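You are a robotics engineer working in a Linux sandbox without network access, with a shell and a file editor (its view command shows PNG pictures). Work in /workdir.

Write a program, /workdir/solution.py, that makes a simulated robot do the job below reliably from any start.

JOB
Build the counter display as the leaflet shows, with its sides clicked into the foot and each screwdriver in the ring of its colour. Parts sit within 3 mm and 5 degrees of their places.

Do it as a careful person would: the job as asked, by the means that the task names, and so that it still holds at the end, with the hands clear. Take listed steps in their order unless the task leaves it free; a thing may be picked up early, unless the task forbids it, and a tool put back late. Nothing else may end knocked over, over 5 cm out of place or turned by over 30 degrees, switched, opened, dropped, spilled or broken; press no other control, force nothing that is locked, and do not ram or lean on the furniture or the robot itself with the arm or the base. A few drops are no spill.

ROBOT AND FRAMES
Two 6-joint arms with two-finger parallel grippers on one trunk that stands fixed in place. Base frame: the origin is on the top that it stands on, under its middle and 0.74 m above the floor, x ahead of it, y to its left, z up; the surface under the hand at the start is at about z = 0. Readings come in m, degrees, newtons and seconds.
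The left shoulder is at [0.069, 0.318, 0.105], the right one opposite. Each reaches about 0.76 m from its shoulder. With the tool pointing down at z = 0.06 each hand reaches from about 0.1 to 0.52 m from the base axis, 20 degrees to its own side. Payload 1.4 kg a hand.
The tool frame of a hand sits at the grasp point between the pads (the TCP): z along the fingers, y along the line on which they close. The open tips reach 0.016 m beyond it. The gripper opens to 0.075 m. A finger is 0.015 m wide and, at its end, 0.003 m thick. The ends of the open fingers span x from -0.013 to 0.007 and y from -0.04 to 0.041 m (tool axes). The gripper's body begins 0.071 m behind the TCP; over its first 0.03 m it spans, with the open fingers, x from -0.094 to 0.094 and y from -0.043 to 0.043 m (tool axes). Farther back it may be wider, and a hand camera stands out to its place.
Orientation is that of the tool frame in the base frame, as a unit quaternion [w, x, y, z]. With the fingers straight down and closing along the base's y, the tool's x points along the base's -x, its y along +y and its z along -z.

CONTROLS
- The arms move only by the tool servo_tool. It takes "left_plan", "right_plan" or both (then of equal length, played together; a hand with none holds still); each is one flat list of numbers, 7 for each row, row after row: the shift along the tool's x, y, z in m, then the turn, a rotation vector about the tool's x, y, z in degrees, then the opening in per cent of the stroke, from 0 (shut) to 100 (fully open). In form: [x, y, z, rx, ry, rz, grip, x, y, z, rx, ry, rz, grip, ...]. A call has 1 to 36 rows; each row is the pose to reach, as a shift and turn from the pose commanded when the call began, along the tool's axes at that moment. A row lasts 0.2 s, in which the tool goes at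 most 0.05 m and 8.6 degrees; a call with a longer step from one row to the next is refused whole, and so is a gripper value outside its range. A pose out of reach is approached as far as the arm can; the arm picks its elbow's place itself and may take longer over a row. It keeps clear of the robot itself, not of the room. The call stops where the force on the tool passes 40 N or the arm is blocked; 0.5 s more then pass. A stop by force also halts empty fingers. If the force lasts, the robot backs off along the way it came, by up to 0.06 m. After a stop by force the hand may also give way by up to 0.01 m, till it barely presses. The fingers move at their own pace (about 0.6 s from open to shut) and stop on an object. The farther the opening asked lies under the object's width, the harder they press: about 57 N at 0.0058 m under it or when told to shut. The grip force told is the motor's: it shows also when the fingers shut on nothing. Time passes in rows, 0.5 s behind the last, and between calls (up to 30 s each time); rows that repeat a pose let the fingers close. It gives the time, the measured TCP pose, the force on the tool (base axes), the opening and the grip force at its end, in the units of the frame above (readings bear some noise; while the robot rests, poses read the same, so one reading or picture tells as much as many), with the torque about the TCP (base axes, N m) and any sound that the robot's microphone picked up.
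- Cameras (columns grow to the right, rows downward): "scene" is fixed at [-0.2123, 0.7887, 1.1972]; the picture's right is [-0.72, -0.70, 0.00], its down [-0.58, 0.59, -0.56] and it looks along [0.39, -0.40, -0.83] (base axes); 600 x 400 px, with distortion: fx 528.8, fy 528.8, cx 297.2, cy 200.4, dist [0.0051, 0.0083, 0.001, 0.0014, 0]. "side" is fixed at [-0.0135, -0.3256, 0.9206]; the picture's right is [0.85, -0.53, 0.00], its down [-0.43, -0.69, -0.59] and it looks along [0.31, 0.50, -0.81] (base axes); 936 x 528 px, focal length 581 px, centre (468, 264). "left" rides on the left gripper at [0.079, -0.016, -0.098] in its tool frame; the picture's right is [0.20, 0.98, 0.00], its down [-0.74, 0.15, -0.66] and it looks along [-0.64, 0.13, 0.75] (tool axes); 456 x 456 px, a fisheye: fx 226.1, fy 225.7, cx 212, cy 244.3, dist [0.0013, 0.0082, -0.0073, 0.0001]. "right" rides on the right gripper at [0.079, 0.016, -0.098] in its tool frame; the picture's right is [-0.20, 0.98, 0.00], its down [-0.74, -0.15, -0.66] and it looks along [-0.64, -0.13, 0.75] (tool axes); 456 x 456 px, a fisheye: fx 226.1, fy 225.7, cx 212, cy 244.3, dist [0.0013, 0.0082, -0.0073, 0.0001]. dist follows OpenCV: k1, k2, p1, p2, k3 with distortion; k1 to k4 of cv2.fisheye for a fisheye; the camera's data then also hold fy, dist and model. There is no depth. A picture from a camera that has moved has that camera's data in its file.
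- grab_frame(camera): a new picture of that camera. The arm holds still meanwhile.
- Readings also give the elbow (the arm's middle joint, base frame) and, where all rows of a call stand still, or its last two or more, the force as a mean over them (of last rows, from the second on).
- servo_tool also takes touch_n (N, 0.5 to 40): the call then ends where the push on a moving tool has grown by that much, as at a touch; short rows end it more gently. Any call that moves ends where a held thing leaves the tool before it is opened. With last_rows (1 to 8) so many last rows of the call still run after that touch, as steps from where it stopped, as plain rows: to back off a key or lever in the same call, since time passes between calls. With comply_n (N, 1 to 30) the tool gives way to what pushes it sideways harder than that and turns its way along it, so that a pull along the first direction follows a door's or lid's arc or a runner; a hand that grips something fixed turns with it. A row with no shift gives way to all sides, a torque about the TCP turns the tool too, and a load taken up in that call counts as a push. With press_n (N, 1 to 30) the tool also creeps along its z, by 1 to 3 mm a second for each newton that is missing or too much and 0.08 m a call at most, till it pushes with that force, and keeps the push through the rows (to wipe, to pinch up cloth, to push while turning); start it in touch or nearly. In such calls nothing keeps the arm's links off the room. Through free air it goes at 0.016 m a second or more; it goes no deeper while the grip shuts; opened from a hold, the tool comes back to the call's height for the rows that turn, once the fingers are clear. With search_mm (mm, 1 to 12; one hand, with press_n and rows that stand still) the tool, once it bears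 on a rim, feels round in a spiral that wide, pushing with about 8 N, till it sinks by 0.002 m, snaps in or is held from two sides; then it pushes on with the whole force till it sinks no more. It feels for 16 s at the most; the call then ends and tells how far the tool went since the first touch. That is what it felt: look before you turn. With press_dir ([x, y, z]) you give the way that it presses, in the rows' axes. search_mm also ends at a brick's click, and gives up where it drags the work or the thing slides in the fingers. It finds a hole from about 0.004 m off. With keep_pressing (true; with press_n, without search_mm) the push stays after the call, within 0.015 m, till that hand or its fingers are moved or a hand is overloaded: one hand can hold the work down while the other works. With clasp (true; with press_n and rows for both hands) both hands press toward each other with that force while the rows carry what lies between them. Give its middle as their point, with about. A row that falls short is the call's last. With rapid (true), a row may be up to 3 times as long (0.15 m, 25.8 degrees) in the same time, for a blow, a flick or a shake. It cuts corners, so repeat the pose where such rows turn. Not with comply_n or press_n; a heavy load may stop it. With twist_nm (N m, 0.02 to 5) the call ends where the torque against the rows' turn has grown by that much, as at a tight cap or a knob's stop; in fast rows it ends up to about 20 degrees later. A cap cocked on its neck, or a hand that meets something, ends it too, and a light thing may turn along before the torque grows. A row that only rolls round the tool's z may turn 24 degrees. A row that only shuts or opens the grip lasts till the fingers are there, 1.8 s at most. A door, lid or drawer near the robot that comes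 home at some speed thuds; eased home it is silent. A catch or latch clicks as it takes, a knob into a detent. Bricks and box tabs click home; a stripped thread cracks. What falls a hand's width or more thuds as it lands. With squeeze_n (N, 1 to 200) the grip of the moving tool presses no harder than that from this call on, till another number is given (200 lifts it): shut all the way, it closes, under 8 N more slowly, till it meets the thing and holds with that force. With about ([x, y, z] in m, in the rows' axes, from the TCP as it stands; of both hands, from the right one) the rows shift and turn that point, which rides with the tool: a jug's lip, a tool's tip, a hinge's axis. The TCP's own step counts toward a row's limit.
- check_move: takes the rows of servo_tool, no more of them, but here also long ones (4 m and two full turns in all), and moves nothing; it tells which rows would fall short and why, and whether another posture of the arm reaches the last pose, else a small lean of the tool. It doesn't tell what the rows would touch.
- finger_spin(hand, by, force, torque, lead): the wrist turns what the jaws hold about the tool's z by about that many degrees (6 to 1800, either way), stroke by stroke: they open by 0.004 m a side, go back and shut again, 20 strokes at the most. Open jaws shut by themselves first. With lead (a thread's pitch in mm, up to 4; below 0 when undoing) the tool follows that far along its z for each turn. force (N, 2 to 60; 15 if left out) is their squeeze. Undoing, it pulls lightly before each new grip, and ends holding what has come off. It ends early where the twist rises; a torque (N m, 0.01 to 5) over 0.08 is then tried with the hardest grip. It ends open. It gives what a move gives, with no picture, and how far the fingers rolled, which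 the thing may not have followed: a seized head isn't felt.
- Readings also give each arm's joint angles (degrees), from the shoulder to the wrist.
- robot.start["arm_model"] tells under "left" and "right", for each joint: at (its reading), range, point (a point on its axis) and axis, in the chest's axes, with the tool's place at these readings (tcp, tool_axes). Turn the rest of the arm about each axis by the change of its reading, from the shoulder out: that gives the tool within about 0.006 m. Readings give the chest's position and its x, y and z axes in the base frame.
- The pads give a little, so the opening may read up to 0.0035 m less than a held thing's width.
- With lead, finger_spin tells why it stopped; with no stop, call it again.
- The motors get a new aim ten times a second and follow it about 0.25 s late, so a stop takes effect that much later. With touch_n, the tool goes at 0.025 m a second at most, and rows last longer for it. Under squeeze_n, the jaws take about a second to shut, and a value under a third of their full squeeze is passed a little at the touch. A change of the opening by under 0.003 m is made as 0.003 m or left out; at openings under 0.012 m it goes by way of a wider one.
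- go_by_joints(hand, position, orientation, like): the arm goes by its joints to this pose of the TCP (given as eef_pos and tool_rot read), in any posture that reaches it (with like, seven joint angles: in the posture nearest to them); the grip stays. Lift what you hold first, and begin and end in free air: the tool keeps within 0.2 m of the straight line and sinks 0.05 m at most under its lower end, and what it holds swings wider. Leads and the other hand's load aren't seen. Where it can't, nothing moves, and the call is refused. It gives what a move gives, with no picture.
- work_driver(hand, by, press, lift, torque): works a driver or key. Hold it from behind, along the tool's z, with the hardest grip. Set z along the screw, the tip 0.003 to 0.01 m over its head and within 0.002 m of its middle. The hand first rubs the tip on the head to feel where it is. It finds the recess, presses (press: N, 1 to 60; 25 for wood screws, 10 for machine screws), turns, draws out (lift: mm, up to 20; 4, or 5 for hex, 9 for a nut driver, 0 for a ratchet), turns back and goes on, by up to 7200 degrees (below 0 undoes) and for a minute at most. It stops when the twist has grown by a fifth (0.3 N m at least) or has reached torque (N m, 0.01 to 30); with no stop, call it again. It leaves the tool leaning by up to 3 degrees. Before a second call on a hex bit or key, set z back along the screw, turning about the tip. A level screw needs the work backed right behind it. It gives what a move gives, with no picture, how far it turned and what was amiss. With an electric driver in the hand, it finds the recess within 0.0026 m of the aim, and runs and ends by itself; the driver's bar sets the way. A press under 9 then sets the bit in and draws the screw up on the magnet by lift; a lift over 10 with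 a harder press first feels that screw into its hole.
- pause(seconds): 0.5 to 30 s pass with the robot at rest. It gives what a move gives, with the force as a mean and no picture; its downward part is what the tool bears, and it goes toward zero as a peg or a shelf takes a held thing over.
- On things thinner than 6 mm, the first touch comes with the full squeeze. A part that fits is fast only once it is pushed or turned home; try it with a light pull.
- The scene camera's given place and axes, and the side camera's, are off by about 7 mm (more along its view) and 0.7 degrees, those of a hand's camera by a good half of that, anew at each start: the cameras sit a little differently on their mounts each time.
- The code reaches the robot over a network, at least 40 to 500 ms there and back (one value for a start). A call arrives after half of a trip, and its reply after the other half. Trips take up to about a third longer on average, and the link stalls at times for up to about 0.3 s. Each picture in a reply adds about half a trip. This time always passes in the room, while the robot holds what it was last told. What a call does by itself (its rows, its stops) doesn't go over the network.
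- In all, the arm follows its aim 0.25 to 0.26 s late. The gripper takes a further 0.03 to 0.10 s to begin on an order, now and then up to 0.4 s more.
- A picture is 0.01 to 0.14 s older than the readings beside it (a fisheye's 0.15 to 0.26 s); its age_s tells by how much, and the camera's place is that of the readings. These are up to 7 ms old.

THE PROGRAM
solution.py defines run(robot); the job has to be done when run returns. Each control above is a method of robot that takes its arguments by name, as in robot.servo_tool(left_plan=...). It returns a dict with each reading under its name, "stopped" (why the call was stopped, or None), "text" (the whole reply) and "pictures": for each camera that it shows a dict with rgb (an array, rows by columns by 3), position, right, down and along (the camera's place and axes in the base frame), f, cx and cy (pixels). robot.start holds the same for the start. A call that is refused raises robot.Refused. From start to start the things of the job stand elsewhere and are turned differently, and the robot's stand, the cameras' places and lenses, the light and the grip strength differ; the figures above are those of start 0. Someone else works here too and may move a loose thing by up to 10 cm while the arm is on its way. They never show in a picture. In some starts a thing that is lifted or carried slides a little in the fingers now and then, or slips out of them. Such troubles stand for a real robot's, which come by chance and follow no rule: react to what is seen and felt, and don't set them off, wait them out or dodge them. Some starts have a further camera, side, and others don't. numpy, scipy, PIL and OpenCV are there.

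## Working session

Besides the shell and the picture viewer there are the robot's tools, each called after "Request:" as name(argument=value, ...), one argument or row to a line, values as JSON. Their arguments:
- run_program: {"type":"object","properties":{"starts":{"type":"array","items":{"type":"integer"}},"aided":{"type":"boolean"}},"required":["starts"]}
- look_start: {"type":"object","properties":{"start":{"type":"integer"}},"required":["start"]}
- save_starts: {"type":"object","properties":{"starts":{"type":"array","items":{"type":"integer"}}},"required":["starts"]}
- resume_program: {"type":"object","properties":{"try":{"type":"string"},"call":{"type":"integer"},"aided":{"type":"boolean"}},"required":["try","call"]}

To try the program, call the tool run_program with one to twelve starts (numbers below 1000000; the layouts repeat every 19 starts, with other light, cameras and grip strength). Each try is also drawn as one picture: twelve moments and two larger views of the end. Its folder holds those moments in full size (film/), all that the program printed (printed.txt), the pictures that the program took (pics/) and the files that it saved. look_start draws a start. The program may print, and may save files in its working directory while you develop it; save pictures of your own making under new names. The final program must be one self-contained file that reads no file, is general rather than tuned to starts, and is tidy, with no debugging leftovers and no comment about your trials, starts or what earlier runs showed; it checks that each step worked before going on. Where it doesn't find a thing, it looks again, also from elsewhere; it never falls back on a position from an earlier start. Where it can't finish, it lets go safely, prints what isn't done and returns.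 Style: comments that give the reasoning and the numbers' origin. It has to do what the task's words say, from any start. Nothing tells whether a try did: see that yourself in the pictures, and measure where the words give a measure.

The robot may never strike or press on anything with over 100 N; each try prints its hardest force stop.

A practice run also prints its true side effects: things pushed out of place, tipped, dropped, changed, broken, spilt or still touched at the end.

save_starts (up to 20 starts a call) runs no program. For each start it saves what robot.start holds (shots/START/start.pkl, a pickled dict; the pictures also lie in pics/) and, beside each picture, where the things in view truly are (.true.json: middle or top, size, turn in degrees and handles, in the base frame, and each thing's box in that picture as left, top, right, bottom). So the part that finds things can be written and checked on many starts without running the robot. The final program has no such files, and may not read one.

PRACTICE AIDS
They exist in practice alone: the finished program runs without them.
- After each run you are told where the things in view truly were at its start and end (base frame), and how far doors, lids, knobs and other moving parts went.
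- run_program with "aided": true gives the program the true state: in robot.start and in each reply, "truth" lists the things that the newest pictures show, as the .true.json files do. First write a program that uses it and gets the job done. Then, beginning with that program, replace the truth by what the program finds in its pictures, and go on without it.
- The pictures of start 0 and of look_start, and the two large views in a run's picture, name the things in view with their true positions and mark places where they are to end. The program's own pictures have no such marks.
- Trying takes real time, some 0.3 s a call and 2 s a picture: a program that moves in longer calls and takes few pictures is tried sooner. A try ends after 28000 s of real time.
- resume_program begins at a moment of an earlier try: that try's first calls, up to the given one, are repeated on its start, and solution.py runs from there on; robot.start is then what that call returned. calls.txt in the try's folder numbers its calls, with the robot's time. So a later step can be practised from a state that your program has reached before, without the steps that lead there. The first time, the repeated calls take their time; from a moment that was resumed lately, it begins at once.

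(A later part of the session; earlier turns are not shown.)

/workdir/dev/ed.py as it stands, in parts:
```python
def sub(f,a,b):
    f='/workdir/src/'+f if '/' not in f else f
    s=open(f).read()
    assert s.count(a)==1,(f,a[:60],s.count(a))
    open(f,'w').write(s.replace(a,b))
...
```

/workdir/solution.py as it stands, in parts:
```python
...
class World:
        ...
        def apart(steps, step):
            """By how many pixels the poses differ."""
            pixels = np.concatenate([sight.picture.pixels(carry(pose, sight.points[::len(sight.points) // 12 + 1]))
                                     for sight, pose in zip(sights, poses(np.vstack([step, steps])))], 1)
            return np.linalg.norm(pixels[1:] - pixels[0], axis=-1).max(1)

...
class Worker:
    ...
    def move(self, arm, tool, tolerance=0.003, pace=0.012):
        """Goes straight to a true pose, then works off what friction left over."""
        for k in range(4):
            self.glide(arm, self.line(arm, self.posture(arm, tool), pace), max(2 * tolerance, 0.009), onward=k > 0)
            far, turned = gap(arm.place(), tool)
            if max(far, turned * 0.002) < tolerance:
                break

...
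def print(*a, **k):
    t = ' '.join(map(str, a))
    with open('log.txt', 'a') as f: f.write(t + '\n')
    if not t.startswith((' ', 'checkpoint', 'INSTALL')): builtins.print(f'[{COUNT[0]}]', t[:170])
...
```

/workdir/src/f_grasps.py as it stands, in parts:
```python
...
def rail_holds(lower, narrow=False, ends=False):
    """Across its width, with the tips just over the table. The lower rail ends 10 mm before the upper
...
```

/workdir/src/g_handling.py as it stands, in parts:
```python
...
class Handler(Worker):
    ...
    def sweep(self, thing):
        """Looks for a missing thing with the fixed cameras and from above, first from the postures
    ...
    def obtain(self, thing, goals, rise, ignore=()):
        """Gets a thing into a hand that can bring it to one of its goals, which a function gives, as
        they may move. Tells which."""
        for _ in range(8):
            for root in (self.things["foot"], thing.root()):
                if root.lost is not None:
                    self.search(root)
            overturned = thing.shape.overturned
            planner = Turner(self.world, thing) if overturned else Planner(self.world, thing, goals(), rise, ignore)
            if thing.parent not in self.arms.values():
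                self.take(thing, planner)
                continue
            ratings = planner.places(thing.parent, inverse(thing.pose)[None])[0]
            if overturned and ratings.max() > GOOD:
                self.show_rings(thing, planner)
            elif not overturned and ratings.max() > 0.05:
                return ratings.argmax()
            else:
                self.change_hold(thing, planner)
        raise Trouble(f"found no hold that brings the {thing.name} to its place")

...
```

View /workdir/runs/075_start217/film.png

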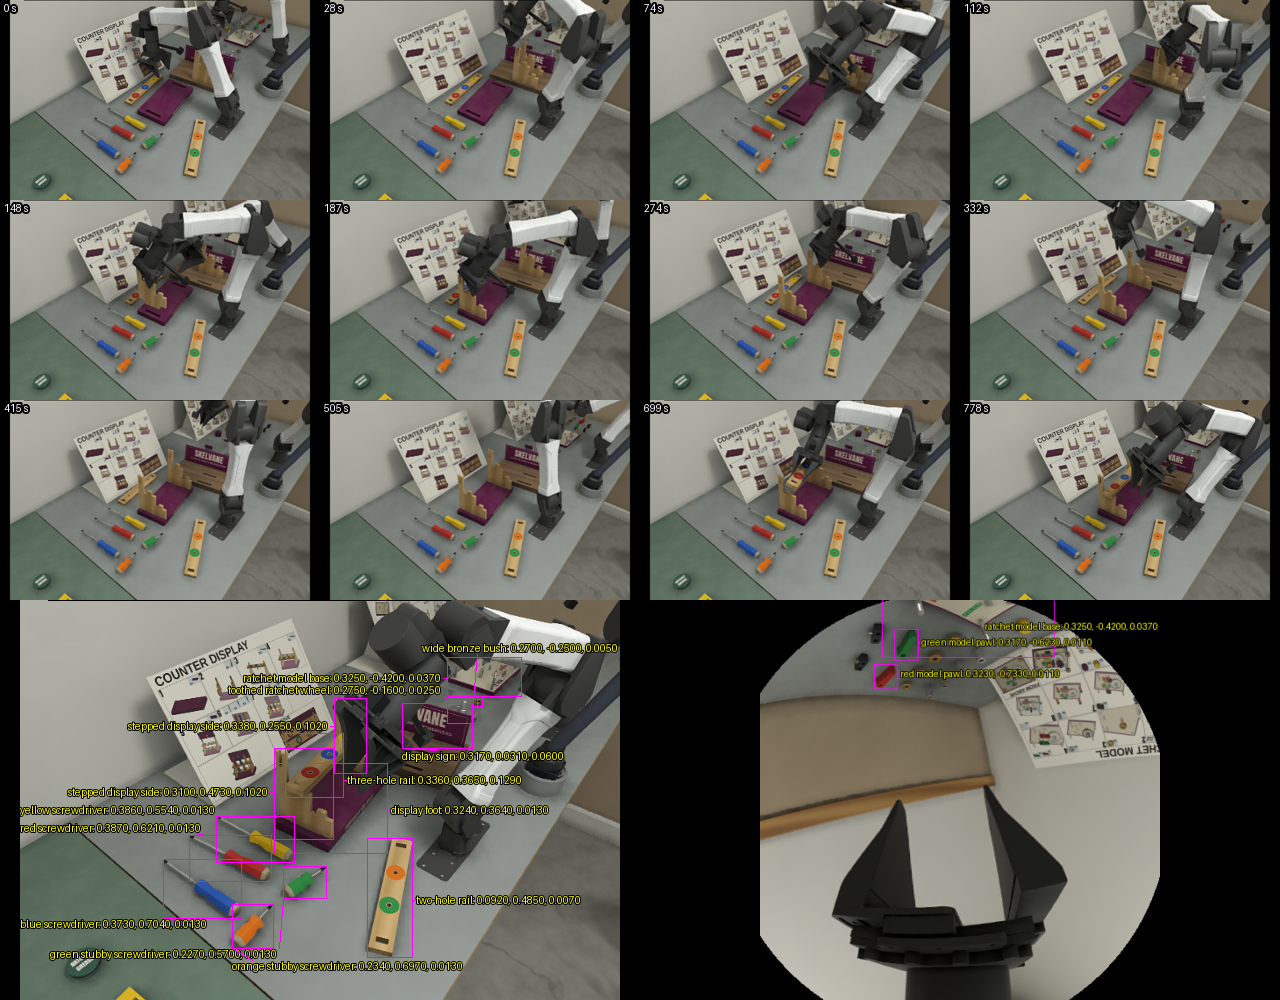

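```bash
cd /workdir; diff src_final_071/f_grasps.py src/f_grasps.py; diff src_final_071/g_handling.py src/g_handling.py; sed -n 1,30p src/a_geometry.py
```

```text
46c46
< def rail_holds(lower, narrow):
---
> def rail_holds(lower, narrow=False, ends=False):
49,50c49,50
<     The narrow holds get into a gap of 10 mm, or take an end that sticks out."""
<     y, way, tilt = grid(np.arange(-5 - 2 * narrow, 6 + 2 * narrow) * 0.015, [-90, 90],
---
>     The narrow holds get into a gap of 10 mm."""
>     y, way, tilt = grid(np.arange(-5 - 2 * ends, 6 + 2 * ends) * 0.015, [-90, 90],
104c104,105
<         return rail_holds(thing.name == "two-hole rail", narrow)
---
>         # The very ends are for a rail that is hemmed in, or that has to change hands.
>         return rail_holds(thing.name == "two-hole rail" and not thing.shape.overturned, narrow, narrow or isinstance(thing.parent, Arm))
191a193,194
>         # The right hand for a rail may get it in any hold, as it can lay it down and take it anew.
>         self.useful = np.maximum(self.wanted, 0.4 * self.wanted.max(1, keepdims=True)) if thing.name in RINGS else self.wanted
272c275
<         once = np.minimum(apart, self.wanted[::-1, None]).max(2)
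---
>         once = np.minimum(apart, self.useful[::-1, None]).max(2)
274a278,281
>     def offers(self, taker):
>         """The holds with which a hand may take the thing over, and how well it could go on with each."""
>         return self.holds.poses, np.maximum(self.useful, 0.6 * self.relayed())[self.arms.index(taker)]
> 
277,280c284,286
<         world, holds, k = self.world, self.holds, self.arms.index(taker)
<         given = inverse(self.thing.pose)
<         onward = np.maximum(self.wanted[k], 0.6 * self.relayed()[k])
<         scores = worth(onward, self.fits, hands_apart(given[None], holds.poses)[0]) - holds.costs
---
>         world, holds, given = self.world, self.holds, inverse(self.thing.pose)
>         offered, onward = self.offers(taker)
>         scores = worth(onward, self.fits, hands_apart(given[None], offered)[0]) - holds.costs
288c294
<         for hold in holds.poses[np.argsort(-scores)[:min(30, np.isfinite(scores).sum())]]:
---
>         for hold in offered[np.argsort(-scores)[:min(30, np.isfinite(scores).sum())]]:
297a304,317
> class Turner(Planner):
>     """Plans for an overturned rail: the other hand has to get at it from the far side. Its goals are
>     that hand's holds; those for the lower rail tilt least, so what suits them suits both rails."""
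> 
>     def __init__(self, world, rail):
>         super().__init__(world, rail, OVER @ rail_holds(lower=True).poses, 0)
> 
>     def places(self, arm, holds):
>         return hands_apart(holds, self.goals)
> 
>     def offers(self, taker):
>         return OVER @ self.holds.poses, self.fits
> 
> 
299c319
<     """Ratings of the room between two hands on one panel, for each pair of holds."""
---
>     """Ratings of the room between two hands on one part, for each pair of holds."""
70c70
<     def search(self, thing):
---
>     def sweep(self, thing):
95a96,105
> 
>     def search(self, thing):
>         """Finds a missing thing. A rail may have turned over in a fall, so then its other face is looked for."""
>         self.sweep(thing)
>         if thing.lost is not None and thing.name in RINGS:
>             before, thing.parent, thing.pose = (thing.parent, thing.pose, thing.shape), None, None
>             thing.shape = rail_shape(RINGS[thing.name]) if thing.shape.overturned else overturned_rail_shape()
>             self.sweep(thing)
>             if thing.lost is not None:
>                 thing.parent, thing.pose, thing.shape = before
162c172,173
<     def hand_over(self, thing, planner):
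---
>     def hold_out(self, thing, planner):
>         """Holds a thing out to the other hand. Gives both hands, and the hold that is offered."""
167a179,182
>         return giver, taker, hold
> 
>     def hand_over(self, thing, planner):
>         giver, taker, hold = self.hold_out(thing, planner)
192a208,231
>     def change_hold(self, thing, planner):
>         """A panel changes hands. Anything else is laid down, but a rail changes hands too if it can't be."""
>         if thing.name not in IN_REST:
>             try:
>                 spot = planner.spot()
>             except Trouble:
>                 if thing.name not in RINGS or thing.shape.overturned:
>                     raise
>             else:
>                 return self.lay_down(thing, spot, planner.holds)
>         self.hand_over(thing, planner)
> 
>     def show_rings(self, rail, planner):
>         """Shows an overturned rail's rings to the other hand, which tells its ends apart. From then on
>         it counts as a plain case of a hold that doesn't serve."""
>         _, viewer, hold = self.hold_out(rail, planner)
>         self.go(viewer, self.behind(viewer, rail.place() @ hold, planner.holds.back + 0.02, 0.04))
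>         picture, shape, ways = self.look(viewer.name)[0], rail_shape(RINGS[rail.name]), OVER @ turn(2, np.array([0, 180]))
>         values = picture.probe(shape, rail.place() @ ways, viewer.camera.place(), self.world.arm_boxes())[0]
>         if np.ptp(values) < 0.2:   # one outer ring in full view makes a difference of 0.5 or more
>             raise Trouble(f"the rings of the {rail.name} can't be made out")
>         rail.turn_over(ways[values.argmax()])
>         rail.shape = shape
> 
200c239,240
<             planner = Planner(self.world, thing, goals(), rise, ignore)
---
>             overturned = thing.shape.overturned
>             planner = Turner(self.world, thing) if overturned else Planner(self.world, thing, goals(), rise, ignore)
205c245,247
<             if ratings.max() > 0.05:
---
>             if overturned and ratings.max() > GOOD:
>                 self.show_rings(thing, planner)
>             elif not overturned and ratings.max() > 0.05:
207,208d248
<             if thing.name in IN_REST:
<                 self.hand_over(thing, planner)
210c250
<                 self.lay_down(thing, planner.spot(), planner.holds)
---
>                 self.change_hold(thing, planner)
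import contextlib
import itertools

import cv2
import numpy as np
from scipy.spatial.transform import Rotation

MM = 0.001
HANDS = ("left", "right")


class Trouble(Exception):
    """A step did not work out; the text says what was seen or felt."""


class HeldUp(Trouble):
    """Something kept the arm from its aim."""


# ---------------------------------------------------------------------------------------------
# Poses (4 x 4, m and degrees; most helpers also take stacks of them)
# ---------------------------------------------------------------------------------------------

def turn(axis, degrees):
    """Pose that turns about axis 0, 1 or 2."""
    angle = np.radians(degrees)
    i, j = (axis + 1) % 3, (axis + 2) % 3
    out = np.zeros(np.shape(angle) + (4, 4))
    out[..., 3, 3] = out[..., axis, axis] = 1
    out[..., i, i] = out[..., j, j] = np.cos(angle)
```

```bash
cd /workdir; python3 - <<'EOF'
exec(open('dev/ed.py').read())
sub('f_grasps.py',"        # The right hand for a rail may get it in any hold, as it can lay it down and take it anew.\n",
 "        # A hand that can seat a rail may get it in any hold, as it can lay it down and take it anew.\n")
sub('f_grasps.py','''        return rail_holds(thing.name == "two-hole rail" and not thing.shape.overturned, narrow, narrow or isinstance(thing.parent, Arm))
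''','''        return rail_holds(thing.name == "two-hole rail" and not thing.shape.overturned, narrow,
                          ends=narrow or isinstance(thing.parent, Arm))
''')
sub('g_handling.py','''            self.sweep(thing)
            if thing.lost is not None:
                thing.parent, thing.pose, thing.shape = before
''','''            try:
                self.sweep(thing)
            finally:
                if thing.lost is not None:
                    thing.parent, thing.pose, thing.shape = before
''')
sub('g_handling.py','''        """Shows an overturned rail's rings to the other hand, which tells its ends apart. From then on
        it counts as a plain case of a hold that doesn't serve."""''','''        """Shows an overturned rail's rings to the other hand's camera, which tells its ends apart.
        From then on it is an ordinary rail that is held from below."""''')
sub('g_handling.py','''        they may move. Tells which."""
        for _ in range(8):''','''        they may move. Tells which."""
        for _ in range(12):   # to right an overturned rail takes up to nine steps''')
sub('g_handling.py','''        """Finds a missing thing. A rail may have turned over in a fall, so then its other face is looked for."""''',
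'''        """Finds a missing thing. A rail may turn over as it falls, so its other face is looked for, too."""''')
EOF
dev/build.sh; python3 -c "import solution; print('ok')"; python3 -m pyflakes solution.py 2>&1 | head; grep -n "open(\|pickle\|/workdir\|truth\"" solution.py; awk 'length>140' solution.py | wc -l; cp solution.py final_076.py; rm -rf src_final_076; cp -r src src_final_076; md5sum solution.py
```

```text
ok
python3.13: No module named pyflakes
0
dc4acda1348ee5b0b0b5065f71451d79  solution.py
```

Request:
run_program(
  starts=[226,227,228,229,230,231,232,233,234,235,236,237],
)

```text
start 226: the program ran to its end; ended at 1257 s after 588 calls; force stops 0; side effects: none; picture: runs/076_start226/film.png
truly, at the start (base frame, m): display foot middle [0.346, 0.087, 0.013], turned -88.0 degrees; display sign middle [0.333, -0.256, 0.06], turned -2.0 degrees; green stubby screwdriver middle [0.226, 0.275, 0.013], turned -5.0 degrees; orange stubby screwdriver middle [0.147, 0.386, 0.013], turned 39.0 degrees; two-hole rail middle [0.154, 0.098, 0.007], turned 98.0 degrees; red screwdriver middle [0.369, 0.331, 0.013], turned 92.0 degrees; blue screwdriver middle [0.39, 0.412, 0.013], turned 97.0 degrees; yellow screwdriver middle [0.365, 0.254, 0.013], turned 89.0 degrees; three-hole rail middle [0.462, 0.08, 0.007], turned -87.0 degrees; stepped display side middle [0.298, -0.114, 0.101], turned -92.0 degrees; stepped display side middle [0.296, -0.184, 0.101], turned -92.0 degrees; clear model cover middle [0.425, -0.47, 0.012], turned -90.0 degrees; yellow selector cam middle [0.265, -0.373, 0.029], turned -20.0 degrees; toothed ratchet wheel middle [0.275, -0.46, 0.025], turned -90.0 degrees; wide bronze bush middle [0.27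, -0.55, 0.005], turned -90.0 degrees; display leaflet middle [0.61, 0.158, 0.133], turned -91.0 degrees
truly, at the end (base frame, m): display foot middle [0.346, 0.087, 0.013], turned -88.0 degrees; display sign middle [0.396, 0.088, 0.216], turned 92.0 degrees; green stubby screwdriver middle [0.305, 0.125, 0.098], turned -111.0 degrees; orange stubby screwdriver middle [0.309, 0.047, 0.098], turned -148.0 degrees; two-hole rail middle [0.307, 0.086, 0.081], turned -88.0 degrees; red screwdriver middle [0.354, 0.16, 0.136], turned -150.0 degrees; blue screwdriver middle [0.357, 0.087, 0.136], turned -68.0 degrees; yellow screwdriver middle [0.359, 0.015, 0.136], turned -87.0 degrees; three-hole rail middle [0.357, 0.087, 0.129], turned -88.0 degrees; stepped display side middle [0.342, 0.196, 0.102], turned -88.0 degrees; stepped display side middle [0.349, -0.023, 0.102], turned -88.0 degrees; toothed ratchet wheel middle [0.275, -0.46, 0.025], turned -90.0 degrees; yellow selector cam middle [0.265, -0.373, 0.029], turned -20.0 degrees; wide bronze bush middle [0.27, -0.55, 0.005], turned -90.0 degrees; yellow bit holder carton middle [0.245, 0.61, 0.008], turned 5.0 degrees; clear model cover middle [0.425, -0.47, 0.012], turned -90.0 degrees
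truly, parts that move: brown mailer right inner wall turns from 90 (shut) to 0 (open) degrees: -0 at the start, -0 to -0 on the way, -0 at the end; brown mailer right wall top turns from 90 (shut) to 0 (open) degrees: -0 at the start, -0 to -0 on the way, -0 at the end; brown mailer right outer wall turns from 90 (shut) to 0 (open) degrees: -0 at the start, -0 to -0 on the way, -0 at the end; brown mailer right front ear turns from 90 (shut) to 0 (open) degrees: -0 at the start, -0 to -0 on the way, -0 at the end
install: the left arm was stopped: stopped in row 7 (left hand): the held thing left the tool; the commanded pose is now the measured one
install: the right arm was stopped: stopped in row 4 (right hand): the held thing left the tool; the commanded pose is now the measured one
install: the left arm was stopped: stopped in row 7 (left hand): the held thing left the tool; the commanded pose is now the measured one
The display is built.

start 227: the program ran to its end; ended at 1840 s after 693 calls; force stops 0; side effects: none; picture: runs/076_start227/film.png
truly, at the start (base frame, m): display foot middle [0.345, -0.036, 0.013], turned 91.0 degrees; display sign middle [0.356, -0.389, 0.06], turned -1.0 degrees; green stubby screwdriver middle [0.137, 0.144, 0.013], turned -17.0 degrees; orange stubby screwdriver middle [0.154, 0.285, 0.013], turned 22.0 degrees; two-hole rail middle [0.144, -0.062, 0.007], turned 72.0 degrees; red screwdriver middle [0.374, 0.214, 0.013], turned 97.0 degrees; blue screwdriver middle [0.411, 0.297, 0.013], turned 106.0 degrees; yellow screwdriver middle [0.366, 0.147, 0.013], turned 93.0 degrees; three-hole rail middle [0.476, -0.019, 0.007], turned -84.0 degrees; stepped display side middle [0.318, -0.248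, 0.101], turned -91.0 degrees; stepped display side middle [0.317, -0.318, 0.101], turned -91.0 degrees; slotted panel rest middle [0.357, -0.319, 0.013], turned -91.0 degrees; yellow selector cam middle [0.265, -0.473, 0.029], turned -20.0 degrees; green grease tin middle [0.395, 0.52, 0.008], turned -90.0 degrees; yellow bit holder carton middle [0.245, 0.51, 0.008], turned 5.0 degrees; clear model cover middle [0.425, -0.57, 0.012], turned -90.0 degrees
truly, at the end (base frame, m): display foot middle [0.332, -0.049, 0.013], turned -97.0 degrees; display sign middle [0.382, -0.056, 0.216], turned 83.0 degrees; green stubby screwdriver middle [0.299, -0.007, 0.098], turned -126.0 degrees; orange stubby screwdriver middle [0.289, -0.081, 0.098], turned -129.0 degrees; two-hole rail middle [0.294, -0.044, 0.081], turned -97.0 degrees; red screwdriver middle [0.351, 0.02, 0.136], turned -85.0 degrees; blue screwdriver middle [0.343, -0.051, 0.136], turned -71.0 degrees; yellow screwdriver middle [0.334, -0.123, 0.136], turned -97.0 degrees; three-hole rail middle [0.344, -0.051, 0.129], turned -97.0 degrees; stepped display side middle [0.345, 0.06, 0.102], turned -97.0 degrees; stepped display side middle [0.319, -0.158, 0.102], turned -97.0 degrees; yellow selector cam middle [0.265, -0.473, 0.029], turned -20.0 degrees; yellow bit holder carton middle [0.245, 0.51, 0.008], turned 5.0 degrees; toothed ratchet wheel middle [0.275, -0.56, 0.025], turned -90.0 degrees; brown mailer right inner wall middle [0.25, 0.629, 0.002], turned to -0.0 degrees (shut 90.0, open 0.0); brown mailer right wall top middle [0.25, 0.66, 0.002], turned to -0.0 degrees (shut 90.0, open 0.0)
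truly, parts that move: brown mailer right inner wall turns from 90 (shut) to 0 (open) degrees: -0 at the start, -0 to -0 on the way, -0 at the end; brown mailer right wall top turns from 90 (shut) to 0 (open) degrees: -0 at the start, -0 to -0 on the way, -0 at the end; brown mailer right front ear turns from 90 (shut) to 0 (open) degrees: -0 at the start, -0 to -0 on the way, -0 at the end; brown mailer right outer wall turns from 90 (shut) to 0 (open) degrees: -0 at the start, -0 to -0 on the way, -0 at the end
The display is built.

start 228: the program ran to its end; ended at 1454 s after 614 calls; force stops 0; side effects: none; picture: runs/076_start228/film.png
truly, at the start (base frame, m): display foot middle [0.331, 0.159, 0.013], turned -79.0 degrees; display sign middle [0.37, -0.194, 0.06], turned 11.0 degrees; green stubby screwdriver middle [0.22, 0.363, 0.013], turned -1.0 degrees; orange stubby screwdriver middle [0.157, 0.452, 0.013], turned 7.0 degrees; two-hole rail middle [0.151, 0.21, 0.007], turned 96.0 degrees; red screwdriver middle [0.366, 0.425, 0.013], turned 92.0 degrees; blue screwdriver middle [0.466, 0.491, 0.013], turned 89.0 degrees; yellow screwdriver middle [0.4, 0.356, 0.013], turned 95.0 degrees; three-hole rail middle [0.489, 0.133, 0.007], turned -88.0 degrees; stepped display side middle [0.304, -0.064, 0.101], turned -79.0 degrees; stepped display side middle [0.318, -0.133, 0.101], turned -79.0 degrees; yellow bit holder carton middle [0.245, 0.71, 0.008], turned 5.0 degrees; clear model cover middle [0.425, -0.37, 0.012], turned -90.0 degrees; yellow selector cam middle [0.265, -0.273, 0.029], turned -20.0 degrees; toothed ratchet wheel middle [0.275, -0.36, 0.025], turned -90.0 degrees; slotted panel rest middle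 [0.357, -0.125, 0.013], turned -79.0 degrees
truly, at the end (base frame, m): display foot middle [0.331, 0.159, 0.013], turned -79.0 degrees; display sign middle [0.381, 0.168, 0.216], turned 101.0 degrees; green stubby screwdriver middle [0.285, 0.189, 0.098], turned -79.0 degrees; orange stubby screwdriver middle [0.3, 0.115, 0.098], turned -111.0 degrees; two-hole rail middle [0.294, 0.152, 0.081], turned -79.0 degrees; red screwdriver middle [0.327, 0.233, 0.136], turned -150.0 degrees; blue screwdriver middle [0.343, 0.161, 0.136], turned -140.0 degrees; yellow screwdriver middle [0.356, 0.091, 0.136], turned -146.0 degrees; three-hole rail middle [0.343, 0.161, 0.129], turned -79.0 degrees; stepped display side middle [0.31, 0.267, 0.102], turned -79.0 degrees; stepped display side middle [0.353, 0.051, 0.102], turned -79.0 degrees; wide bronze bush middle [0.27, -0.45, 0.005], turned -90.0 degrees; toothed ratchet wheel middle [0.275, -0.36, 0.025], turned -90.0 degrees; ratchet model base middle [0.325, -0.62, 0.037], turned -90.0 degrees; yellow selector cam middle [0.265, -0.273, 0.029], turned -20.0 degrees; yellow bit holder carton middle [0.245, 0.71, 0.008], turned 5.0 degrees
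truly, parts that move: brown mailer right inner wall turns from 90 (shut) to 0 (open) degrees: -0 at the start, -0 to -0 on the way, -0 at the end
install: out of the left arm's reach
install: the left arm was stopped: stopped in row 7 (left hand): the held thing left the tool; the commanded pose is now the measured one
The display is built.

start 229: the program ran to its end; ended at 1136 s after 499 calls; force stops 0; side effects: none; picture: runs/076_start229/film.png
truly, at the start (base frame, m): display foot middle [0.326, 0.371, 0.013], turned -96.0 degrees; display sign middle [0.284, 0.012, 0.06], turned -7.0 degrees; green stubby screwdriver middle [0.209, 0.505, 0.013], turned 6.0 degrees; orange stubby screwdriver middle [0.229, 0.685, 0.013], turned 0.0 degrees; two-hole rail middle [0.132, 0.547, 0.007], turned 87.0 degrees; red screwdriver middle [0.369, 0.609, 0.013], turned 92.0 degrees; blue screwdriver middle [0.395, 0.694, 0.013], turned 90.0 degrees; yellow screwdriver middle [0.378, 0.544, 0.013], turned 91.0 degrees; three-hole rail middle [0.458, 0.354, 0.007], turned 91.0 degrees; stepped display side middle [0.261, 0.156, 0.101], turned -97.0 degrees; stepped display side middle [0.253, 0.086, 0.101], turned -97.0 degrees; clear model cover middle [0.425, -0.17, 0.012], turned -90.0 degrees; wide bronze bush middle [0.27, -0.25, 0.005], turned -90.0 degrees; ratchet model base middle [0.325, -0.42, 0.037], turned -90.0 degrees; toothed ratchet wheel middle [0.275, -0.16, 0.025], turned -90.0 degrees; display leaflet middle [0.612, 0.378, 0.133], turned -90.0 degrees
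truly, at the end (base frame, m): display foot middle [0.326, 0.371, 0.013], turned -96.0 degrees; display sign middle [0.376, 0.365, 0.216], turned -96.0 degrees; green stubby screwdriver middle [0.291, 0.411, 0.098], turned -97.0 degrees; orange stubby screwdriver middle [0.284, 0.337, 0.098], turned -118.0 degrees; two-hole rail middle [0.288, 0.374, 0.081], turned -96.0 degrees; red screwdriver middle [0.345, 0.442, 0.136], turned -114.0 degrees; blue screwdriver middle [0.337, 0.37, 0.136], turned -126.0 degrees; yellow screwdriver middle [0.331, 0.297, 0.136], turned -147.0 degrees; three-hole rail middle [0.338, 0.369, 0.129], turned -96.0 degrees; stepped display side middle [0.338, 0.48, 0.102], turned -96.0 degrees; stepped display side middle [0.314, 0.261, 0.102], turned -96.0 degrees; ratchet model base middle [0.325, -0.42, 0.037], turned -90.0 degrees; green model pawl middle [0.317, -0.623, 0.011], turned -82.0 degrees; wide bronze bush middle [0.27, -0.25, 0.005], turned -90.0 degrees; red model pawl middle [0.323, -0.733, 0.011], turned -98.0 degrees; toothed ratchet wheel middle [0.275, -0.16, 0.025], turned -90.0 degrees
truly, parts that move: brown mailer right inner wall turns from 90 (shut) to 0 (open) degrees: -0 at the start, -0 to -0 on the way, -0 at the end
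The display is built.

start 230: the program ran to its end; ended at 1369 s after 563 calls; force stops 0; side effects: none; picture: runs/076_start230/film.png
truly, at the start (base frame, m): display foot middle [0.279, 0.293, 0.013], turned 5.0 degrees; display sign middle [0.341, 0.0, 0.06], turned 4.0 degrees; green stubby screwdriver middle [0.232, 0.556, 0.013], turned -17.0 degrees; orange stubby screwdriver middle [0.23, 0.689, 0.013], turned -7.0 degrees; two-hole rail middle [0.133, 0.521, 0.007], turned 80.0 degrees; red screwdriver middle [0.395, 0.625, 0.013], turned 86.0 degrees; blue screwdriver middle [0.368, 0.684, 0.013], turned 91.0 degrees; yellow screwdriver middle [0.38, 0.56, 0.013], turned 91.0 degrees; three-hole rail middle [0.463, 0.376, 0.007], turned -92.0 degrees; stepped display side middle [0.292, 0.138, 0.101], turned -86.0 degrees; stepped display side middle [0.296, 0.068, 0.101], turned -86.0 degrees; clear model cover middle [0.425, -0.17, 0.012], turned -90.0 degrees; wide bronze bush middle [0.27, -0.25, 0.005], turned -90.0 degrees; ratchet model base middle [0.325, -0.42, 0.037], turned -90.0 degrees; toothed ratchet wheel middle [0.275, -0.16, 0.025], turned -90.0 degrees; display leaflet middle [0.609, 0.362, 0.133], turned -89.0 degrees
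truly, at the end (base frame, m): display foot middle [0.316, 0.324, 0.013], turned -91.0 degrees; display sign middle [0.367, 0.324, 0.216], turned -90.0 degrees; green stubby screwdriver middle [0.278, 0.363, 0.098], turned -112.0 degrees; orange stubby screwdriver middle [0.278, 0.285, 0.098], turned -117.0 degrees; two-hole rail middle [0.278, 0.324, 0.081], turned -90.0 degrees; red screwdriver middle [0.328, 0.396, 0.136], turned -118.0 degrees; blue screwdriver middle [0.328, 0.323, 0.136], turned -130.0 degrees; yellow screwdriver middle [0.326, 0.251, 0.136], turned -130.0 degrees; three-hole rail middle [0.328, 0.324, 0.129], turned -91.0 degrees; stepped display side middle [0.317, 0.434, 0.102], turned -91.0 degrees; stepped display side middle [0.315, 0.214, 0.102], turned -90.0 degrees; ratchet model base middle [0.325, -0.42, 0.037], turned -90.0 degrees; green model pawl middle [0.317, -0.623, 0.011], turned -82.0 degrees; wide bronze bush middle [0.27, -0.25, 0.005], turned -90.0 degrees; red model pawl middle [0.323, -0.733, 0.011], turned -98.0 degrees; toothed ratchet wheel middle [0.275, -0.16, 0.025], turned -90.0 degrees
truly, parts that move: brown mailer right inner wall turns from 90 (shut) to 0 (open) degrees: -0 at the start, -0 to -0 on the way, -0 at the end
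The display is built.

start 231: the program ran to its end; ended at 1124 s after 451 calls; force stops 0; side effects: none; picture: runs/076_start231/film.png
truly, at the start (base frame, m): display foot middle [0.351, 0.159, 0.013], turned -95.0 degrees; display sign middle [0.288, -0.156, 0.06], turned 1.0 degrees; green stubby screwdriver middle [0.223, 0.362, 0.013], turned -3.0 degrees; orange stubby screwdriver middle [0.197, 0.488, 0.013], turned 36.0 degrees; two-hole rail middle [0.162, 0.228, 0.007], turned 88.0 degrees; red screwdriver middle [0.365, 0.433, 0.013], turned 90.0 degrees; blue screwdriver middle [0.44, 0.514, 0.013], turned 87.0 degrees; yellow screwdriver middle [0.388, 0.38, 0.013], turned 87.0 degrees; three-hole rail middle [0.465, 0.165, 0.007], turned -90.0 degrees; stepped display side middle [0.247, -0.016, 0.101], turned -89.0 degrees; stepped display side middle [0.248, -0.086, 0.101], turned -89.0 degrees; clear model cover middle [0.425, -0.37, 0.012], turned -90.0 degrees; yellow selector cam middle [0.265, -0.273, 0.029], turned -20.0 degrees; toothed ratchet wheel middle [0.275, -0.36, 0.025], turned -90.0 degrees; yellow bit holder carton middle [0.245, 0.71, 0.008], turned 5.0 degrees; wide bronze bush middle [0.27, -0.45, 0.005], turned -90.0 degrees
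truly, at the end (base frame, m): display foot middle [0.337, 0.192, 0.013], turned 87.0 degrees; display sign middle [0.288, -0.156, 0.06], turned 0.0 degrees; green stubby screwdriver middle [0.223, 0.362, 0.013], turned -3.0 degrees; orange stubby screwdriver middle [0.197, 0.488, 0.013], turned 36.0 degrees; two-hole rail middle [0.162, 0.228, 0.007], turned 88.0 degrees; red screwdriver middle [0.365, 0.433, 0.013], turned 90.0 degrees; blue screwdriver middle [0.44, 0.514, 0.013], turned 87.0 degrees; yellow screwdriver middle [0.388, 0.38, 0.013], turned 87.0 degrees; three-hole rail middle [0.104, -0.054, 0.007], turned -93.0 degrees; stepped display side middle [0.247, -0.016, 0.101], turned -89.0 degrees; stepped display side middle [0.248, -0.086, 0.101], turned -90.0 degrees; wide bronze bush middle [0.27, -0.45, 0.005], turned -90.0 degrees; toothed ratchet wheel middle [0.275, -0.36, 0.025], turned -90.0 degrees; ratchet model base middle [0.325, -0.62, 0.037], turned -90.0 degrees; yellow bit holder carton middle [0.245, 0.71, 0.008], turned 5.0 degrees; yellow selector cam middle [0.265, -0.273, 0.029], turned -20.0 degrees
truly, parts that move: brown mailer right inner wall turns from 90 (shut) to 0 (open) degrees: -0 at the start, -0 to -0 on the way, -0 at the end
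install: the first side did not click
install: the first side did not click
install: the first side did not click
install: the first side did not click
install: the first side did not click
install: the first side did not click
install: the first side did not click
install: the first side did not click
Not done: first side, second side, three-hole rail, two-hole rail, sign, yellow driver, blue driver, red driver, orange driver, green driver

start 232: the program ran to its end; ended at 1279 s after 551 calls; force stops 0; side effects: none; picture: runs/076_start232/film.png
truly, at the start (base frame, m): display foot middle [0.337, 0.365, 0.013], turned -85.0 degrees; display sign middle [0.243, 0.029, 0.06], turned -7.0 degrees; green stubby screwdriver middle [0.167, 0.582, 0.013], turned -6.0 degrees; orange stubby screwdriver middle [0.208, 0.696, 0.013], turned 11.0 degrees; two-hole rail middle [0.176, 0.378, 0.007], turned -92.0 degrees; red screwdriver middle [0.369, 0.622, 0.013], turned 92.0 degrees; blue screwdriver middle [0.46, 0.696, 0.013], turned 85.0 degrees; yellow screwdriver middle [0.371, 0.556, 0.013], turned 80.0 degrees; three-hole rail middle [0.465, 0.365, 0.007], turned -90.0 degrees; stepped display side middle [0.219, 0.172, 0.101], turned -97.0 degrees; stepped display side middle [0.211, 0.103, 0.101], turned -97.0 degrees; clear model cover middle [0.425, -0.17, 0.012], turned -90.0 degrees; wide bronze bush middle [0.27, -0.25, 0.005], turned -90.0 degrees; ratchet model base middle [0.325, -0.42, 0.037], turned -90.0 degrees; toothed ratchet wheel middle [0.275, -0.16, 0.025], turned -90.0 degrees; model leaflet middle [0.624, -0.42, 0.133], turned -90.0 degrees
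truly, at the end (base frame, m): display foot middle [0.337, 0.365, 0.013], turned -85.0 degrees; display sign middle [0.388, 0.37, 0.216], turned -85.0 degrees; green stubby screwdriver middle [0.297, 0.399, 0.098], turned -96.0 degrees; orange stubby screwdriver middle [0.304, 0.324, 0.098], turned -117.0 degrees; two-hole rail middle [0.299, 0.361, 0.081], turned -84.0 degrees; red screwdriver middle [0.341, 0.439, 0.136], turned -114.0 degrees; blue screwdriver middle [0.348, 0.367, 0.136], turned -124.0 degrees; yellow screwdriver middle [0.355, 0.296, 0.136], turned -105.0 degrees; three-hole rail middle [0.349, 0.366, 0.129], turned -85.0 degrees; stepped display side middle [0.327, 0.474, 0.102], turned -84.0 degrees; stepped display side middle [0.348, 0.255, 0.102], turned -84.0 degrees; ratchet model base middle [0.325, -0.42, 0.037], turned -90.0 degrees; green model pawl middle [0.317, -0.623, 0.011], turned -82.0 degrees; wide bronze bush middle [0.27, -0.25, 0.005], turned -90.0 degrees; red model pawl middle [0.323, -0.733, 0.011], turned -98.0 degrees; toothed ratchet wheel middle [0.275, -0.16, 0.025], turned -90.0 degrees
truly, parts that move: brown mailer right inner wall turns from 90 (shut) to 0 (open) degrees: -0 at the start, -0 to -0 on the way, -0 at the end
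The display is built.

start 233: the program ran to its end; ended at 997 s after 446 calls; force stops 0; side effects: none; picture: runs/076_start233/film.png
truly, at the start (base frame, m): display foot middle [0.338, 0.181, 0.013], turned -93.0 degrees; display sign middle [0.354, -0.192, 0.06], turned -5.0 degrees; green stubby screwdriver middle [0.208, 0.299, 0.013], turned 0.0 degrees; orange stubby screwdriver middle [0.15, 0.445, 0.013], turned 16.0 degrees; two-hole rail middle [0.098, 0.157, 0.007], turned 171.0 degrees; red screwdriver middle [0.384, 0.421, 0.013], turned 94.0 degrees; blue screwdriver middle [0.464, 0.501, 0.013], turned 97.0 degrees; yellow screwdriver middle [0.394, 0.354, 0.013], turned 90.0 degrees; three-hole rail middle [0.458, 0.153, 0.007], turned -95.0 degrees; stepped display side middle [0.327, -0.048, 0.101], turned -95.0 degrees; stepped display side middle [0.32, -0.118, 0.101], turned -95.0 degrees; clear model cover middle [0.425, -0.37, 0.012], turned -90.0 degrees; yellow selector cam middle [0.265, -0.273, 0.029], turned -20.0 degrees; toothed ratchet wheel middle [0.275, -0.36, 0.025], turned -90.0 degrees; slotted panel rest middle [0.36, -0.122, 0.013], turned -95.0 degrees; wide bronze bush middle [0.27, -0.45, 0.005], turned -90.0 degrees
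truly, at the end (base frame, m): display foot middle [0.338, 0.181, 0.013], turned -93.0 degrees; display sign middle [0.389, 0.179, 0.216], turned 87.0 degrees; green stubby screwdriver middle [0.301, 0.222, 0.098], turned -72.0 degrees; orange stubby screwdriver middle [0.297, 0.146, 0.098], turned -95.0 degrees; two-hole rail middle [0.3, 0.183, 0.081], turned -93.0 degrees; red screwdriver middle [0.352, 0.253, 0.136], turned -131.0 degrees; blue screwdriver middle [0.349, 0.18, 0.136], turned -63.0 degrees; yellow screwdriver middle [0.346, 0.11, 0.136], turned -83.0 degrees; three-hole rail middle [0.35, 0.181, 0.129], turned -93.0 degrees; stepped display side middle [0.343, 0.291, 0.102], turned -93.0 degrees; stepped display side middle [0.333, 0.071, 0.102], turned -92.0 degrees; wide bronze bush middle [0.27, -0.45, 0.005], turned -90.0 degrees; toothed ratchet wheel middle [0.275, -0.36, 0.025], turned -90.0 degrees; ratchet model base middle [0.325, -0.62, 0.037], turned -90.0 degrees; yellow selector cam middle [0.265, -0.273, 0.029], turned -20.0 degrees; yellow bit holder carton middle [0.245, 0.71, 0.008], turned 5.0 degrees
truly, parts that move: brown mailer right inner wall turns from 90 (shut) to 0 (open) degrees: -0 at the start, -0 to -0 on the way, -0 at the end; brown mailer right wall top turns from 90 (shut) to 0 (open) degrees: -0 at the start, -0 to -0 on the way, -0 at the end
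The display is built.

start 234: the program ran to its end; ended at 1341 s after 537 calls; force stops 0; side effects: none; picture: runs/076_start234/film.png
truly, at the start (base frame, m): display foot middle [0.359, 0.34, 0.013], turned -89.0 degrees; display sign middle [0.338, 0.008, 0.06], turned -12.0 degrees; green stubby screwdriver middle [0.127, 0.471, 0.013], turned -30.0 degrees; orange stubby screwdriver middle [0.134, 0.679, 0.013], turned 31.0 degrees; two-hole rail middle [0.232, 0.379, 0.007], turned 91.0 degrees; red screwdriver middle [0.413, 0.619, 0.013], turned 84.0 degrees; blue screwdriver middle [0.417, 0.708, 0.013], turned 101.0 degrees; yellow screwdriver middle [0.38, 0.532, 0.013], turned 84.0 degrees; three-hole rail middle [0.468, 0.344, 0.007], turned -90.0 degrees; stepped display side middle [0.329, 0.153, 0.101], turned -102.0 degrees; stepped display side middle [0.314, 0.085, 0.101], turned -102.0 degrees; clear model cover middle [0.425, -0.17, 0.012], turned -90.0 degrees; wide bronze bush middle [0.27, -0.25, 0.005], turned -90.0 degrees; ratchet model base middle [0.325, -0.42, 0.037], turned -90.0 degrees; toothed ratchet wheel middle [0.275, -0.16, 0.025], turned -90.0 degrees; display leaflet middle [0.624, 0.365, 0.133], turned -90.0 degrees
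truly, at the end (base frame, m): display foot middle [0.359, 0.34, 0.013], turned -89.0 degrees; display sign middle [0.409, 0.341, 0.216], turned -89.0 degrees; green stubby screwdriver middle [0.321, 0.379, 0.098], turned -111.0 degrees; orange stubby screwdriver middle [0.322, 0.303, 0.098], turned -123.0 degrees; two-hole rail middle [0.321, 0.34, 0.081], turned -90.0 degrees; red screwdriver middle [0.369, 0.412, 0.136], turned -107.0 degrees; blue screwdriver middle [0.369, 0.34, 0.136], turned -117.0 degrees; yellow screwdriver middle [0.37, 0.269, 0.136], turned -141.0 degrees; three-hole rail middle [0.37, 0.34, 0.129], turned -89.0 degrees; stepped display side middle [0.358, 0.45, 0.102], turned -89.0 degrees; stepped display side middle [0.36, 0.23, 0.102], turned -89.0 degrees; ratchet model base middle [0.325, -0.42, 0.037], turned -90.0 degrees; green model pawl middle [0.317, -0.623, 0.011], turned -82.0 degrees; wide bronze bush middle [0.27, -0.25, 0.005], turned -90.0 degrees; red model pawl middle [0.323, -0.733, 0.011], turned -98.0 degrees; toothed ratchet wheel middle [0.275, -0.16, 0.025], turned -90.0 degrees
truly, parts that move: brown mailer right inner wall turns from 90 (shut) to 0 (open) degrees: -0 at the start, -0 to -0 on the way, -0 at the end
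install: the green driver is not where it was
The display is built.

start 235: the program ran to its end; ended at 1179 s after 528 calls; force stops 0; side effects: none; picture: runs/076_start235/film.png
truly, at the start (base frame, m): display foot middle [0.313, -0.057, 0.013], turned -85.0 degrees; display sign middle [0.329, -0.392, 0.06], turned 3.0 degrees; green stubby screwdriver middle [0.199, 0.163, 0.013], turned -29.0 degrees; orange stubby screwdriver middle [0.208, 0.284, 0.013], turned -14.0 degrees; two-hole rail middle [0.12, -0.043, 0.007], turned -93.0 degrees; red screwdriver middle [0.371, 0.212, 0.013], turned 92.0 degrees; blue screwdriver middle [0.486, 0.292, 0.013], turned 98.0 degrees; yellow screwdriver middle [0.371, 0.161, 0.013], turned 89.0 degrees; three-hole rail middle [0.457, -0.016, 0.007], turned -85.0 degrees; stepped display side middle [0.283, -0.255, 0.101], turned -87.0 degrees; stepped display side middle [0.286, -0.324, 0.101], turned -87.0 degrees; slotted panel rest middle [0.326, -0.322, 0.013], turned -87.0 degrees; yellow selector cam middle [0.265, -0.473, 0.029], turned -20.0 degrees; green grease tin middle [0.395, 0.52, 0.008], turned -90.0 degrees; yellow bit holder carton middle [0.245, 0.51, 0.008], turned 5.0 degrees; clear model cover middle [0.425, -0.57, 0.012], turned -90.0 degrees
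truly, at the end (base frame, m): display foot middle [0.313, -0.057, 0.013], turned -85.0 degrees; display sign middle [0.363, -0.054, 0.216], turned 95.0 degrees; green stubby screwdriver middle [0.271, -0.022, 0.098], turned -116.0 degrees; orange stubby screwdriver middle [0.278, -0.099, 0.098], turned -119.0 degrees; two-hole rail middle [0.275, -0.06, 0.081], turned -85.0 degrees; red screwdriver middle [0.318, 0.016, 0.136], turned -143.0 degrees; blue screwdriver middle [0.323, -0.055, 0.136], turned -146.0 degrees; yellow screwdriver middle [0.33, -0.128, 0.136], turned -79.0 degrees; three-hole rail middle [0.324, -0.056, 0.129], turned -85.0 degrees; stepped display side middle [0.304, 0.052, 0.102], turned -86.0 degrees; stepped display side middle [0.322, -0.167, 0.102], turned -85.0 degrees; yellow selector cam middle [0.265, -0.473, 0.029], turned -20.0 degrees; toothed ratchet wheel middle [0.275, -0.56, 0.025], turned -90.0 degrees; yellow bit holder carton middle [0.245, 0.51, 0.008], turned 5.0 degrees; brown mailer right inner wall middle [0.25, 0.629, 0.002], turned to -0.0 degrees (shut 90.0, open 0.0); slotted panel rest middle [0.326, -0.322, 0.013], turned -87.0 degrees
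truly, parts that move: brown mailer right inner wall turns from 90 (shut) to 0 (open) degrees: -0 at the start, -0 to -0 on the way, -0 at the end; brown mailer right wall top turns from 90 (shut) to 0 (open) degrees: -0 at the start, -0 to -0 on the way, -0 at the end; brown mailer right front ear turns from 90 (shut) to 0 (open) degrees: -0 at the start, -0 to -0 on the way, -0 at the end; brown mailer right outer wall turns from 90 (shut) to 0 (open) degrees: -0 at the start, -0 to -0 on the way, -0 at the end
install: the right arm was stopped: stopped in row 7 (right hand): the held thing left the tool; the commanded pose is now the measured one
The display is built.

start 236: the program ran to its end; ended at 1113 s after 512 calls; force stops 0; side effects: none; picture: runs/076_start236/film.png
truly, at the start (base frame, m): display foot middle [0.324, 0.364, 0.013], turned -83.0 degrees; display sign middle [0.317, 0.031, 0.06], turned 9.0 degrees; green stubby screwdriver middle [0.227, 0.57, 0.013], turned -10.0 degrees; orange stubby screwdriver middle [0.234, 0.697, 0.013], turned 5.0 degrees; two-hole rail middle [0.092, 0.485, 0.007], turned -66.0 degrees; red screwdriver middle [0.387, 0.621, 0.013], turned 98.0 degrees; blue screwdriver middle [0.373, 0.704, 0.013], turned 93.0 degrees; yellow screwdriver middle [0.386, 0.554, 0.013], turned 95.0 degrees; three-hole rail middle [0.46, 0.356, 0.007], turned -84.0 degrees; stepped display side middle [0.256, 0.163, 0.101], turned -81.0 degrees; stepped display side middle [0.266, 0.094, 0.101], turned -81.0 degrees; clear model cover middle [0.425, -0.17, 0.012], turned -90.0 degrees; wide bronze bush middle [0.27, -0.25, 0.005], turned -90.0 degrees; ratchet model base middle [0.325, -0.42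, 0.037], turned -90.0 degrees; display leaflet middle [0.611, 0.328, 0.133], turned -92.0 degrees; toothed ratchet wheel middle [0.275, -0.16, 0.025], turned -90.0 degrees
truly, at the end (base frame, m): display foot middle [0.324, 0.364, 0.013], turned -83.0 degrees; display sign middle [0.374, 0.369, 0.216], turned 97.0 degrees; green stubby screwdriver middle [0.281, 0.396, 0.098], turned -105.0 degrees; orange stubby screwdriver middle [0.291, 0.322, 0.098], turned -126.0 degrees; two-hole rail middle [0.286, 0.359, 0.081], turned -83.0 degrees; red screwdriver middle [0.327, 0.436, 0.136], turned -110.0 degrees; blue screwdriver middle [0.335, 0.364, 0.136], turned -123.0 degrees; yellow screwdriver middle [0.344, 0.294, 0.136], turned -136.0 degrees; three-hole rail middle [0.336, 0.365, 0.129], turned -83.0 degrees; stepped display side middle [0.31, 0.473, 0.102], turned -83.0 degrees; stepped display side middle [0.338, 0.255, 0.102], turned -83.0 degrees; ratchet model base middle [0.325, -0.42, 0.037], turned -90.0 degrees; green model pawl middle [0.317, -0.623, 0.011], turned -82.0 degrees; wide bronze bush middle [0.27, -0.25, 0.005], turned -90.0 degrees; red model pawl middle [0.323, -0.733, 0.011], turned -98.0 degrees; toothed ratchet wheel middle [0.275, -0.16, 0.025], turned -90.0 degrees
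truly, parts that move: brown mailer right inner wall turns from 90 (shut) to 0 (open) degrees: -0 at the start, -0 to -0 on the way, -0 at the end
The display is built.

start 237: the program ran to its end; ended at 1207 s after 543 calls; force stops 0; side effects: none; picture: runs/076_start237/film.png
truly, at the start (base frame, m): display foot middle [0.309, -0.05, 0.013], turned -82.0 degrees; display sign middle [0.335, -0.399, 0.06], turned 3.0 degrees; green stubby screwdriver middle [0.236, 0.167, 0.013], turned -5.0 degrees; orange stubby screwdriver middle [0.157, 0.2, 0.013], turned 30.0 degrees; two-hole rail middle [0.131, -0.006, 0.007], turned -73.0 degrees; red screwdriver middle [0.396, 0.214, 0.013], turned 85.0 degrees; blue screwdriver middle [0.391, 0.29, 0.013], turned 98.0 degrees; yellow screwdriver middle [0.401, 0.143, 0.013], turned 90.0 degrees; three-hole rail middle [0.452, -0.04, 0.007], turned -89.0 degrees; stepped display side middle [0.288, -0.261, 0.101], turned -87.0 degrees; stepped display side middle [0.292, -0.331, 0.101], turned -87.0 degrees; slotted panel rest middle [0.332, -0.329, 0.013], turned -87.0 degrees; yellow selector cam middle [0.265, -0.473, 0.029], turned -20.0 degrees; green grease tin middle [0.395, 0.52, 0.008], turned -90.0 degrees; yellow bit holder carton middle [0.245, 0.51, 0.008], turned 5.0 degrees; clear model cover middle [0.425, -0.57, 0.012], turned -90.0 degrees
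truly, at the end (base frame, m): display foot middle [0.309, -0.05, 0.013], turned -82.0 degrees; display sign middle [0.359, -0.043, 0.216], turned 98.0 degrees; green stubby screwdriver middle [0.266, -0.017, 0.098], turned -115.0 degrees; orange stubby screwdriver middle [0.276, -0.093, 0.098], turned -71.0 degrees; two-hole rail middle [0.271, -0.055, 0.081], turned -82.0 degrees; red screwdriver middle [0.311, 0.023, 0.136], turned -156.0 degrees; blue screwdriver middle [0.32, -0.049, 0.136], turned -83.0 degrees; yellow screwdriver middle [0.331, -0.121, 0.136], turned -135.0 degrees; three-hole rail middle [0.321, -0.048, 0.129], turned -82.0 degrees; stepped display side middle [0.295, 0.059, 0.102], turned -83.0 degrees; stepped display side middle [0.324, -0.159, 0.102], turned -82.0 degrees; yellow selector cam middle [0.265, -0.473, 0.029], turned -20.0 degrees; yellow bit holder carton middle [0.245, 0.51, 0.008], turned 5.0 degrees; toothed ratchet wheel middle [0.275, -0.56, 0.025], turned -90.0 degrees; brown mailer right inner wall middle [0.25, 0.629, 0.002], turned to -0.0 degrees (shut 90.0, open 0.0); brown mailer right wall top middle [0.25, 0.66, 0.002], turned to -0.0 degrees (shut 90.0, open 0.0)
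truly, parts that move: brown mailer right inner wall turns from 90 (shut) to 0 (open) degrees: -0 at the start, -0 to -0 on the way, -0 at the end; brown mailer right wall top turns from 90 (shut) to 0 (open) degrees: -0 at the start, -0 to -0 on the way, -0 at the end; brown mailer right front ear turns from 90 (shut) to 0 (open) degrees: -0 at the start, -0 to -0 on the way, -0 at the end; brown mailer right outer wall turns from 90 (shut) to 0 (open) degrees: -0 at the start, -0 to -0 on the way, -0 at the end
The display is built.
```

```bash
cd /workdir; cat dev/score.py
```

```text
import numpy as np,sys
names="sign green orange rail2 red blue yellow rail3 sideL sideR".split()
G=np.array([(51,0,216.5),(-38,38,98),(-38,-38,98),(-38,0,81),(12,72,136),(12,0,136),(12,-72,136),(12,0,129),(0,110,102),(0,-110,102)],float)
def score(line):
    v=line.split(); s=v[0]; v=np.array(v[1:],float)
    f=v[:2]; h0=v[2]+90; P=v[3:].reshape(10,3)
    best=None
    # the foot's turn is printed to a whole degree: take the one within that which fits the sides and rails
    for h in np.radians(np.linspace(h0-.5,h0+.5,11)):
        R=np.array([[np.cos(h),-np.sin(h)],[np.sin(h),np.cos(h)]])
        d=np.c_[(P[:,:2]-f)@R,P[:,2]]-G
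        c=(d[[3,7,8,9]]**2).sum()
        if best is None or c<best[0]: best=(c,d)
    n=np.linalg.norm(best[1],axis=1)
    print(s,'worst %.1f mm (%s)'%(n.max(),names[n.argmax()]),' '.join('%s %.1f'%(a,b) for a,b in zip(names,n)))
for l in sys.stdin:
    if l.strip(): score(l)
```

```bash
cd /workdir; ls runs/076_start231/pics | grep png | head -40 | tr '\n' ' '; python3 - <<'EOF'
import cv2,glob,numpy as np
fs=sorted(glob.glob('/workdir/runs/076_start231/pics/*.png'))
fs=[f for f in fs if 'left' in f or 'right' in f][6:22]
ims=[]
for f in fs:
    im=cv2.resize(cv2.imread(f),(380,380)); cv2.putText(im,f.split('/')[-1],(5,20),0,.6,(0,255,255),2); ims.append(im)
while len(ims)%4: ims.append(ims[0]*0)
cv2.imwrite('/workdir/v/m231.png',np.vstack([np.hstack(ims[i:i+4]) for i in range(0,len(ims),4)]))
EOF
```

```text
000_left.png 000_right.png 000_scene.png 000_side.png 009_scene.png 010_side.png 013_left.png 016_left.png 020_left.png 023_left.png 026_left.png 028_left.png 032_right.png 035_right.png 039_right.png 046_left.png 052_left.png 055_left.png 057_left.png 066_left.png 068_left.png 075_left.png 079_left.png 082_left.png 086_left.png 095_left.png 099_left.png 105_left.png 109_left.png 112_left.png 114_left.png 126_left.png 135_left.png 144_left.png 154_left.png 162_left.png 168_left.png 172_left.png 177_left.png 183_left.png 
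```

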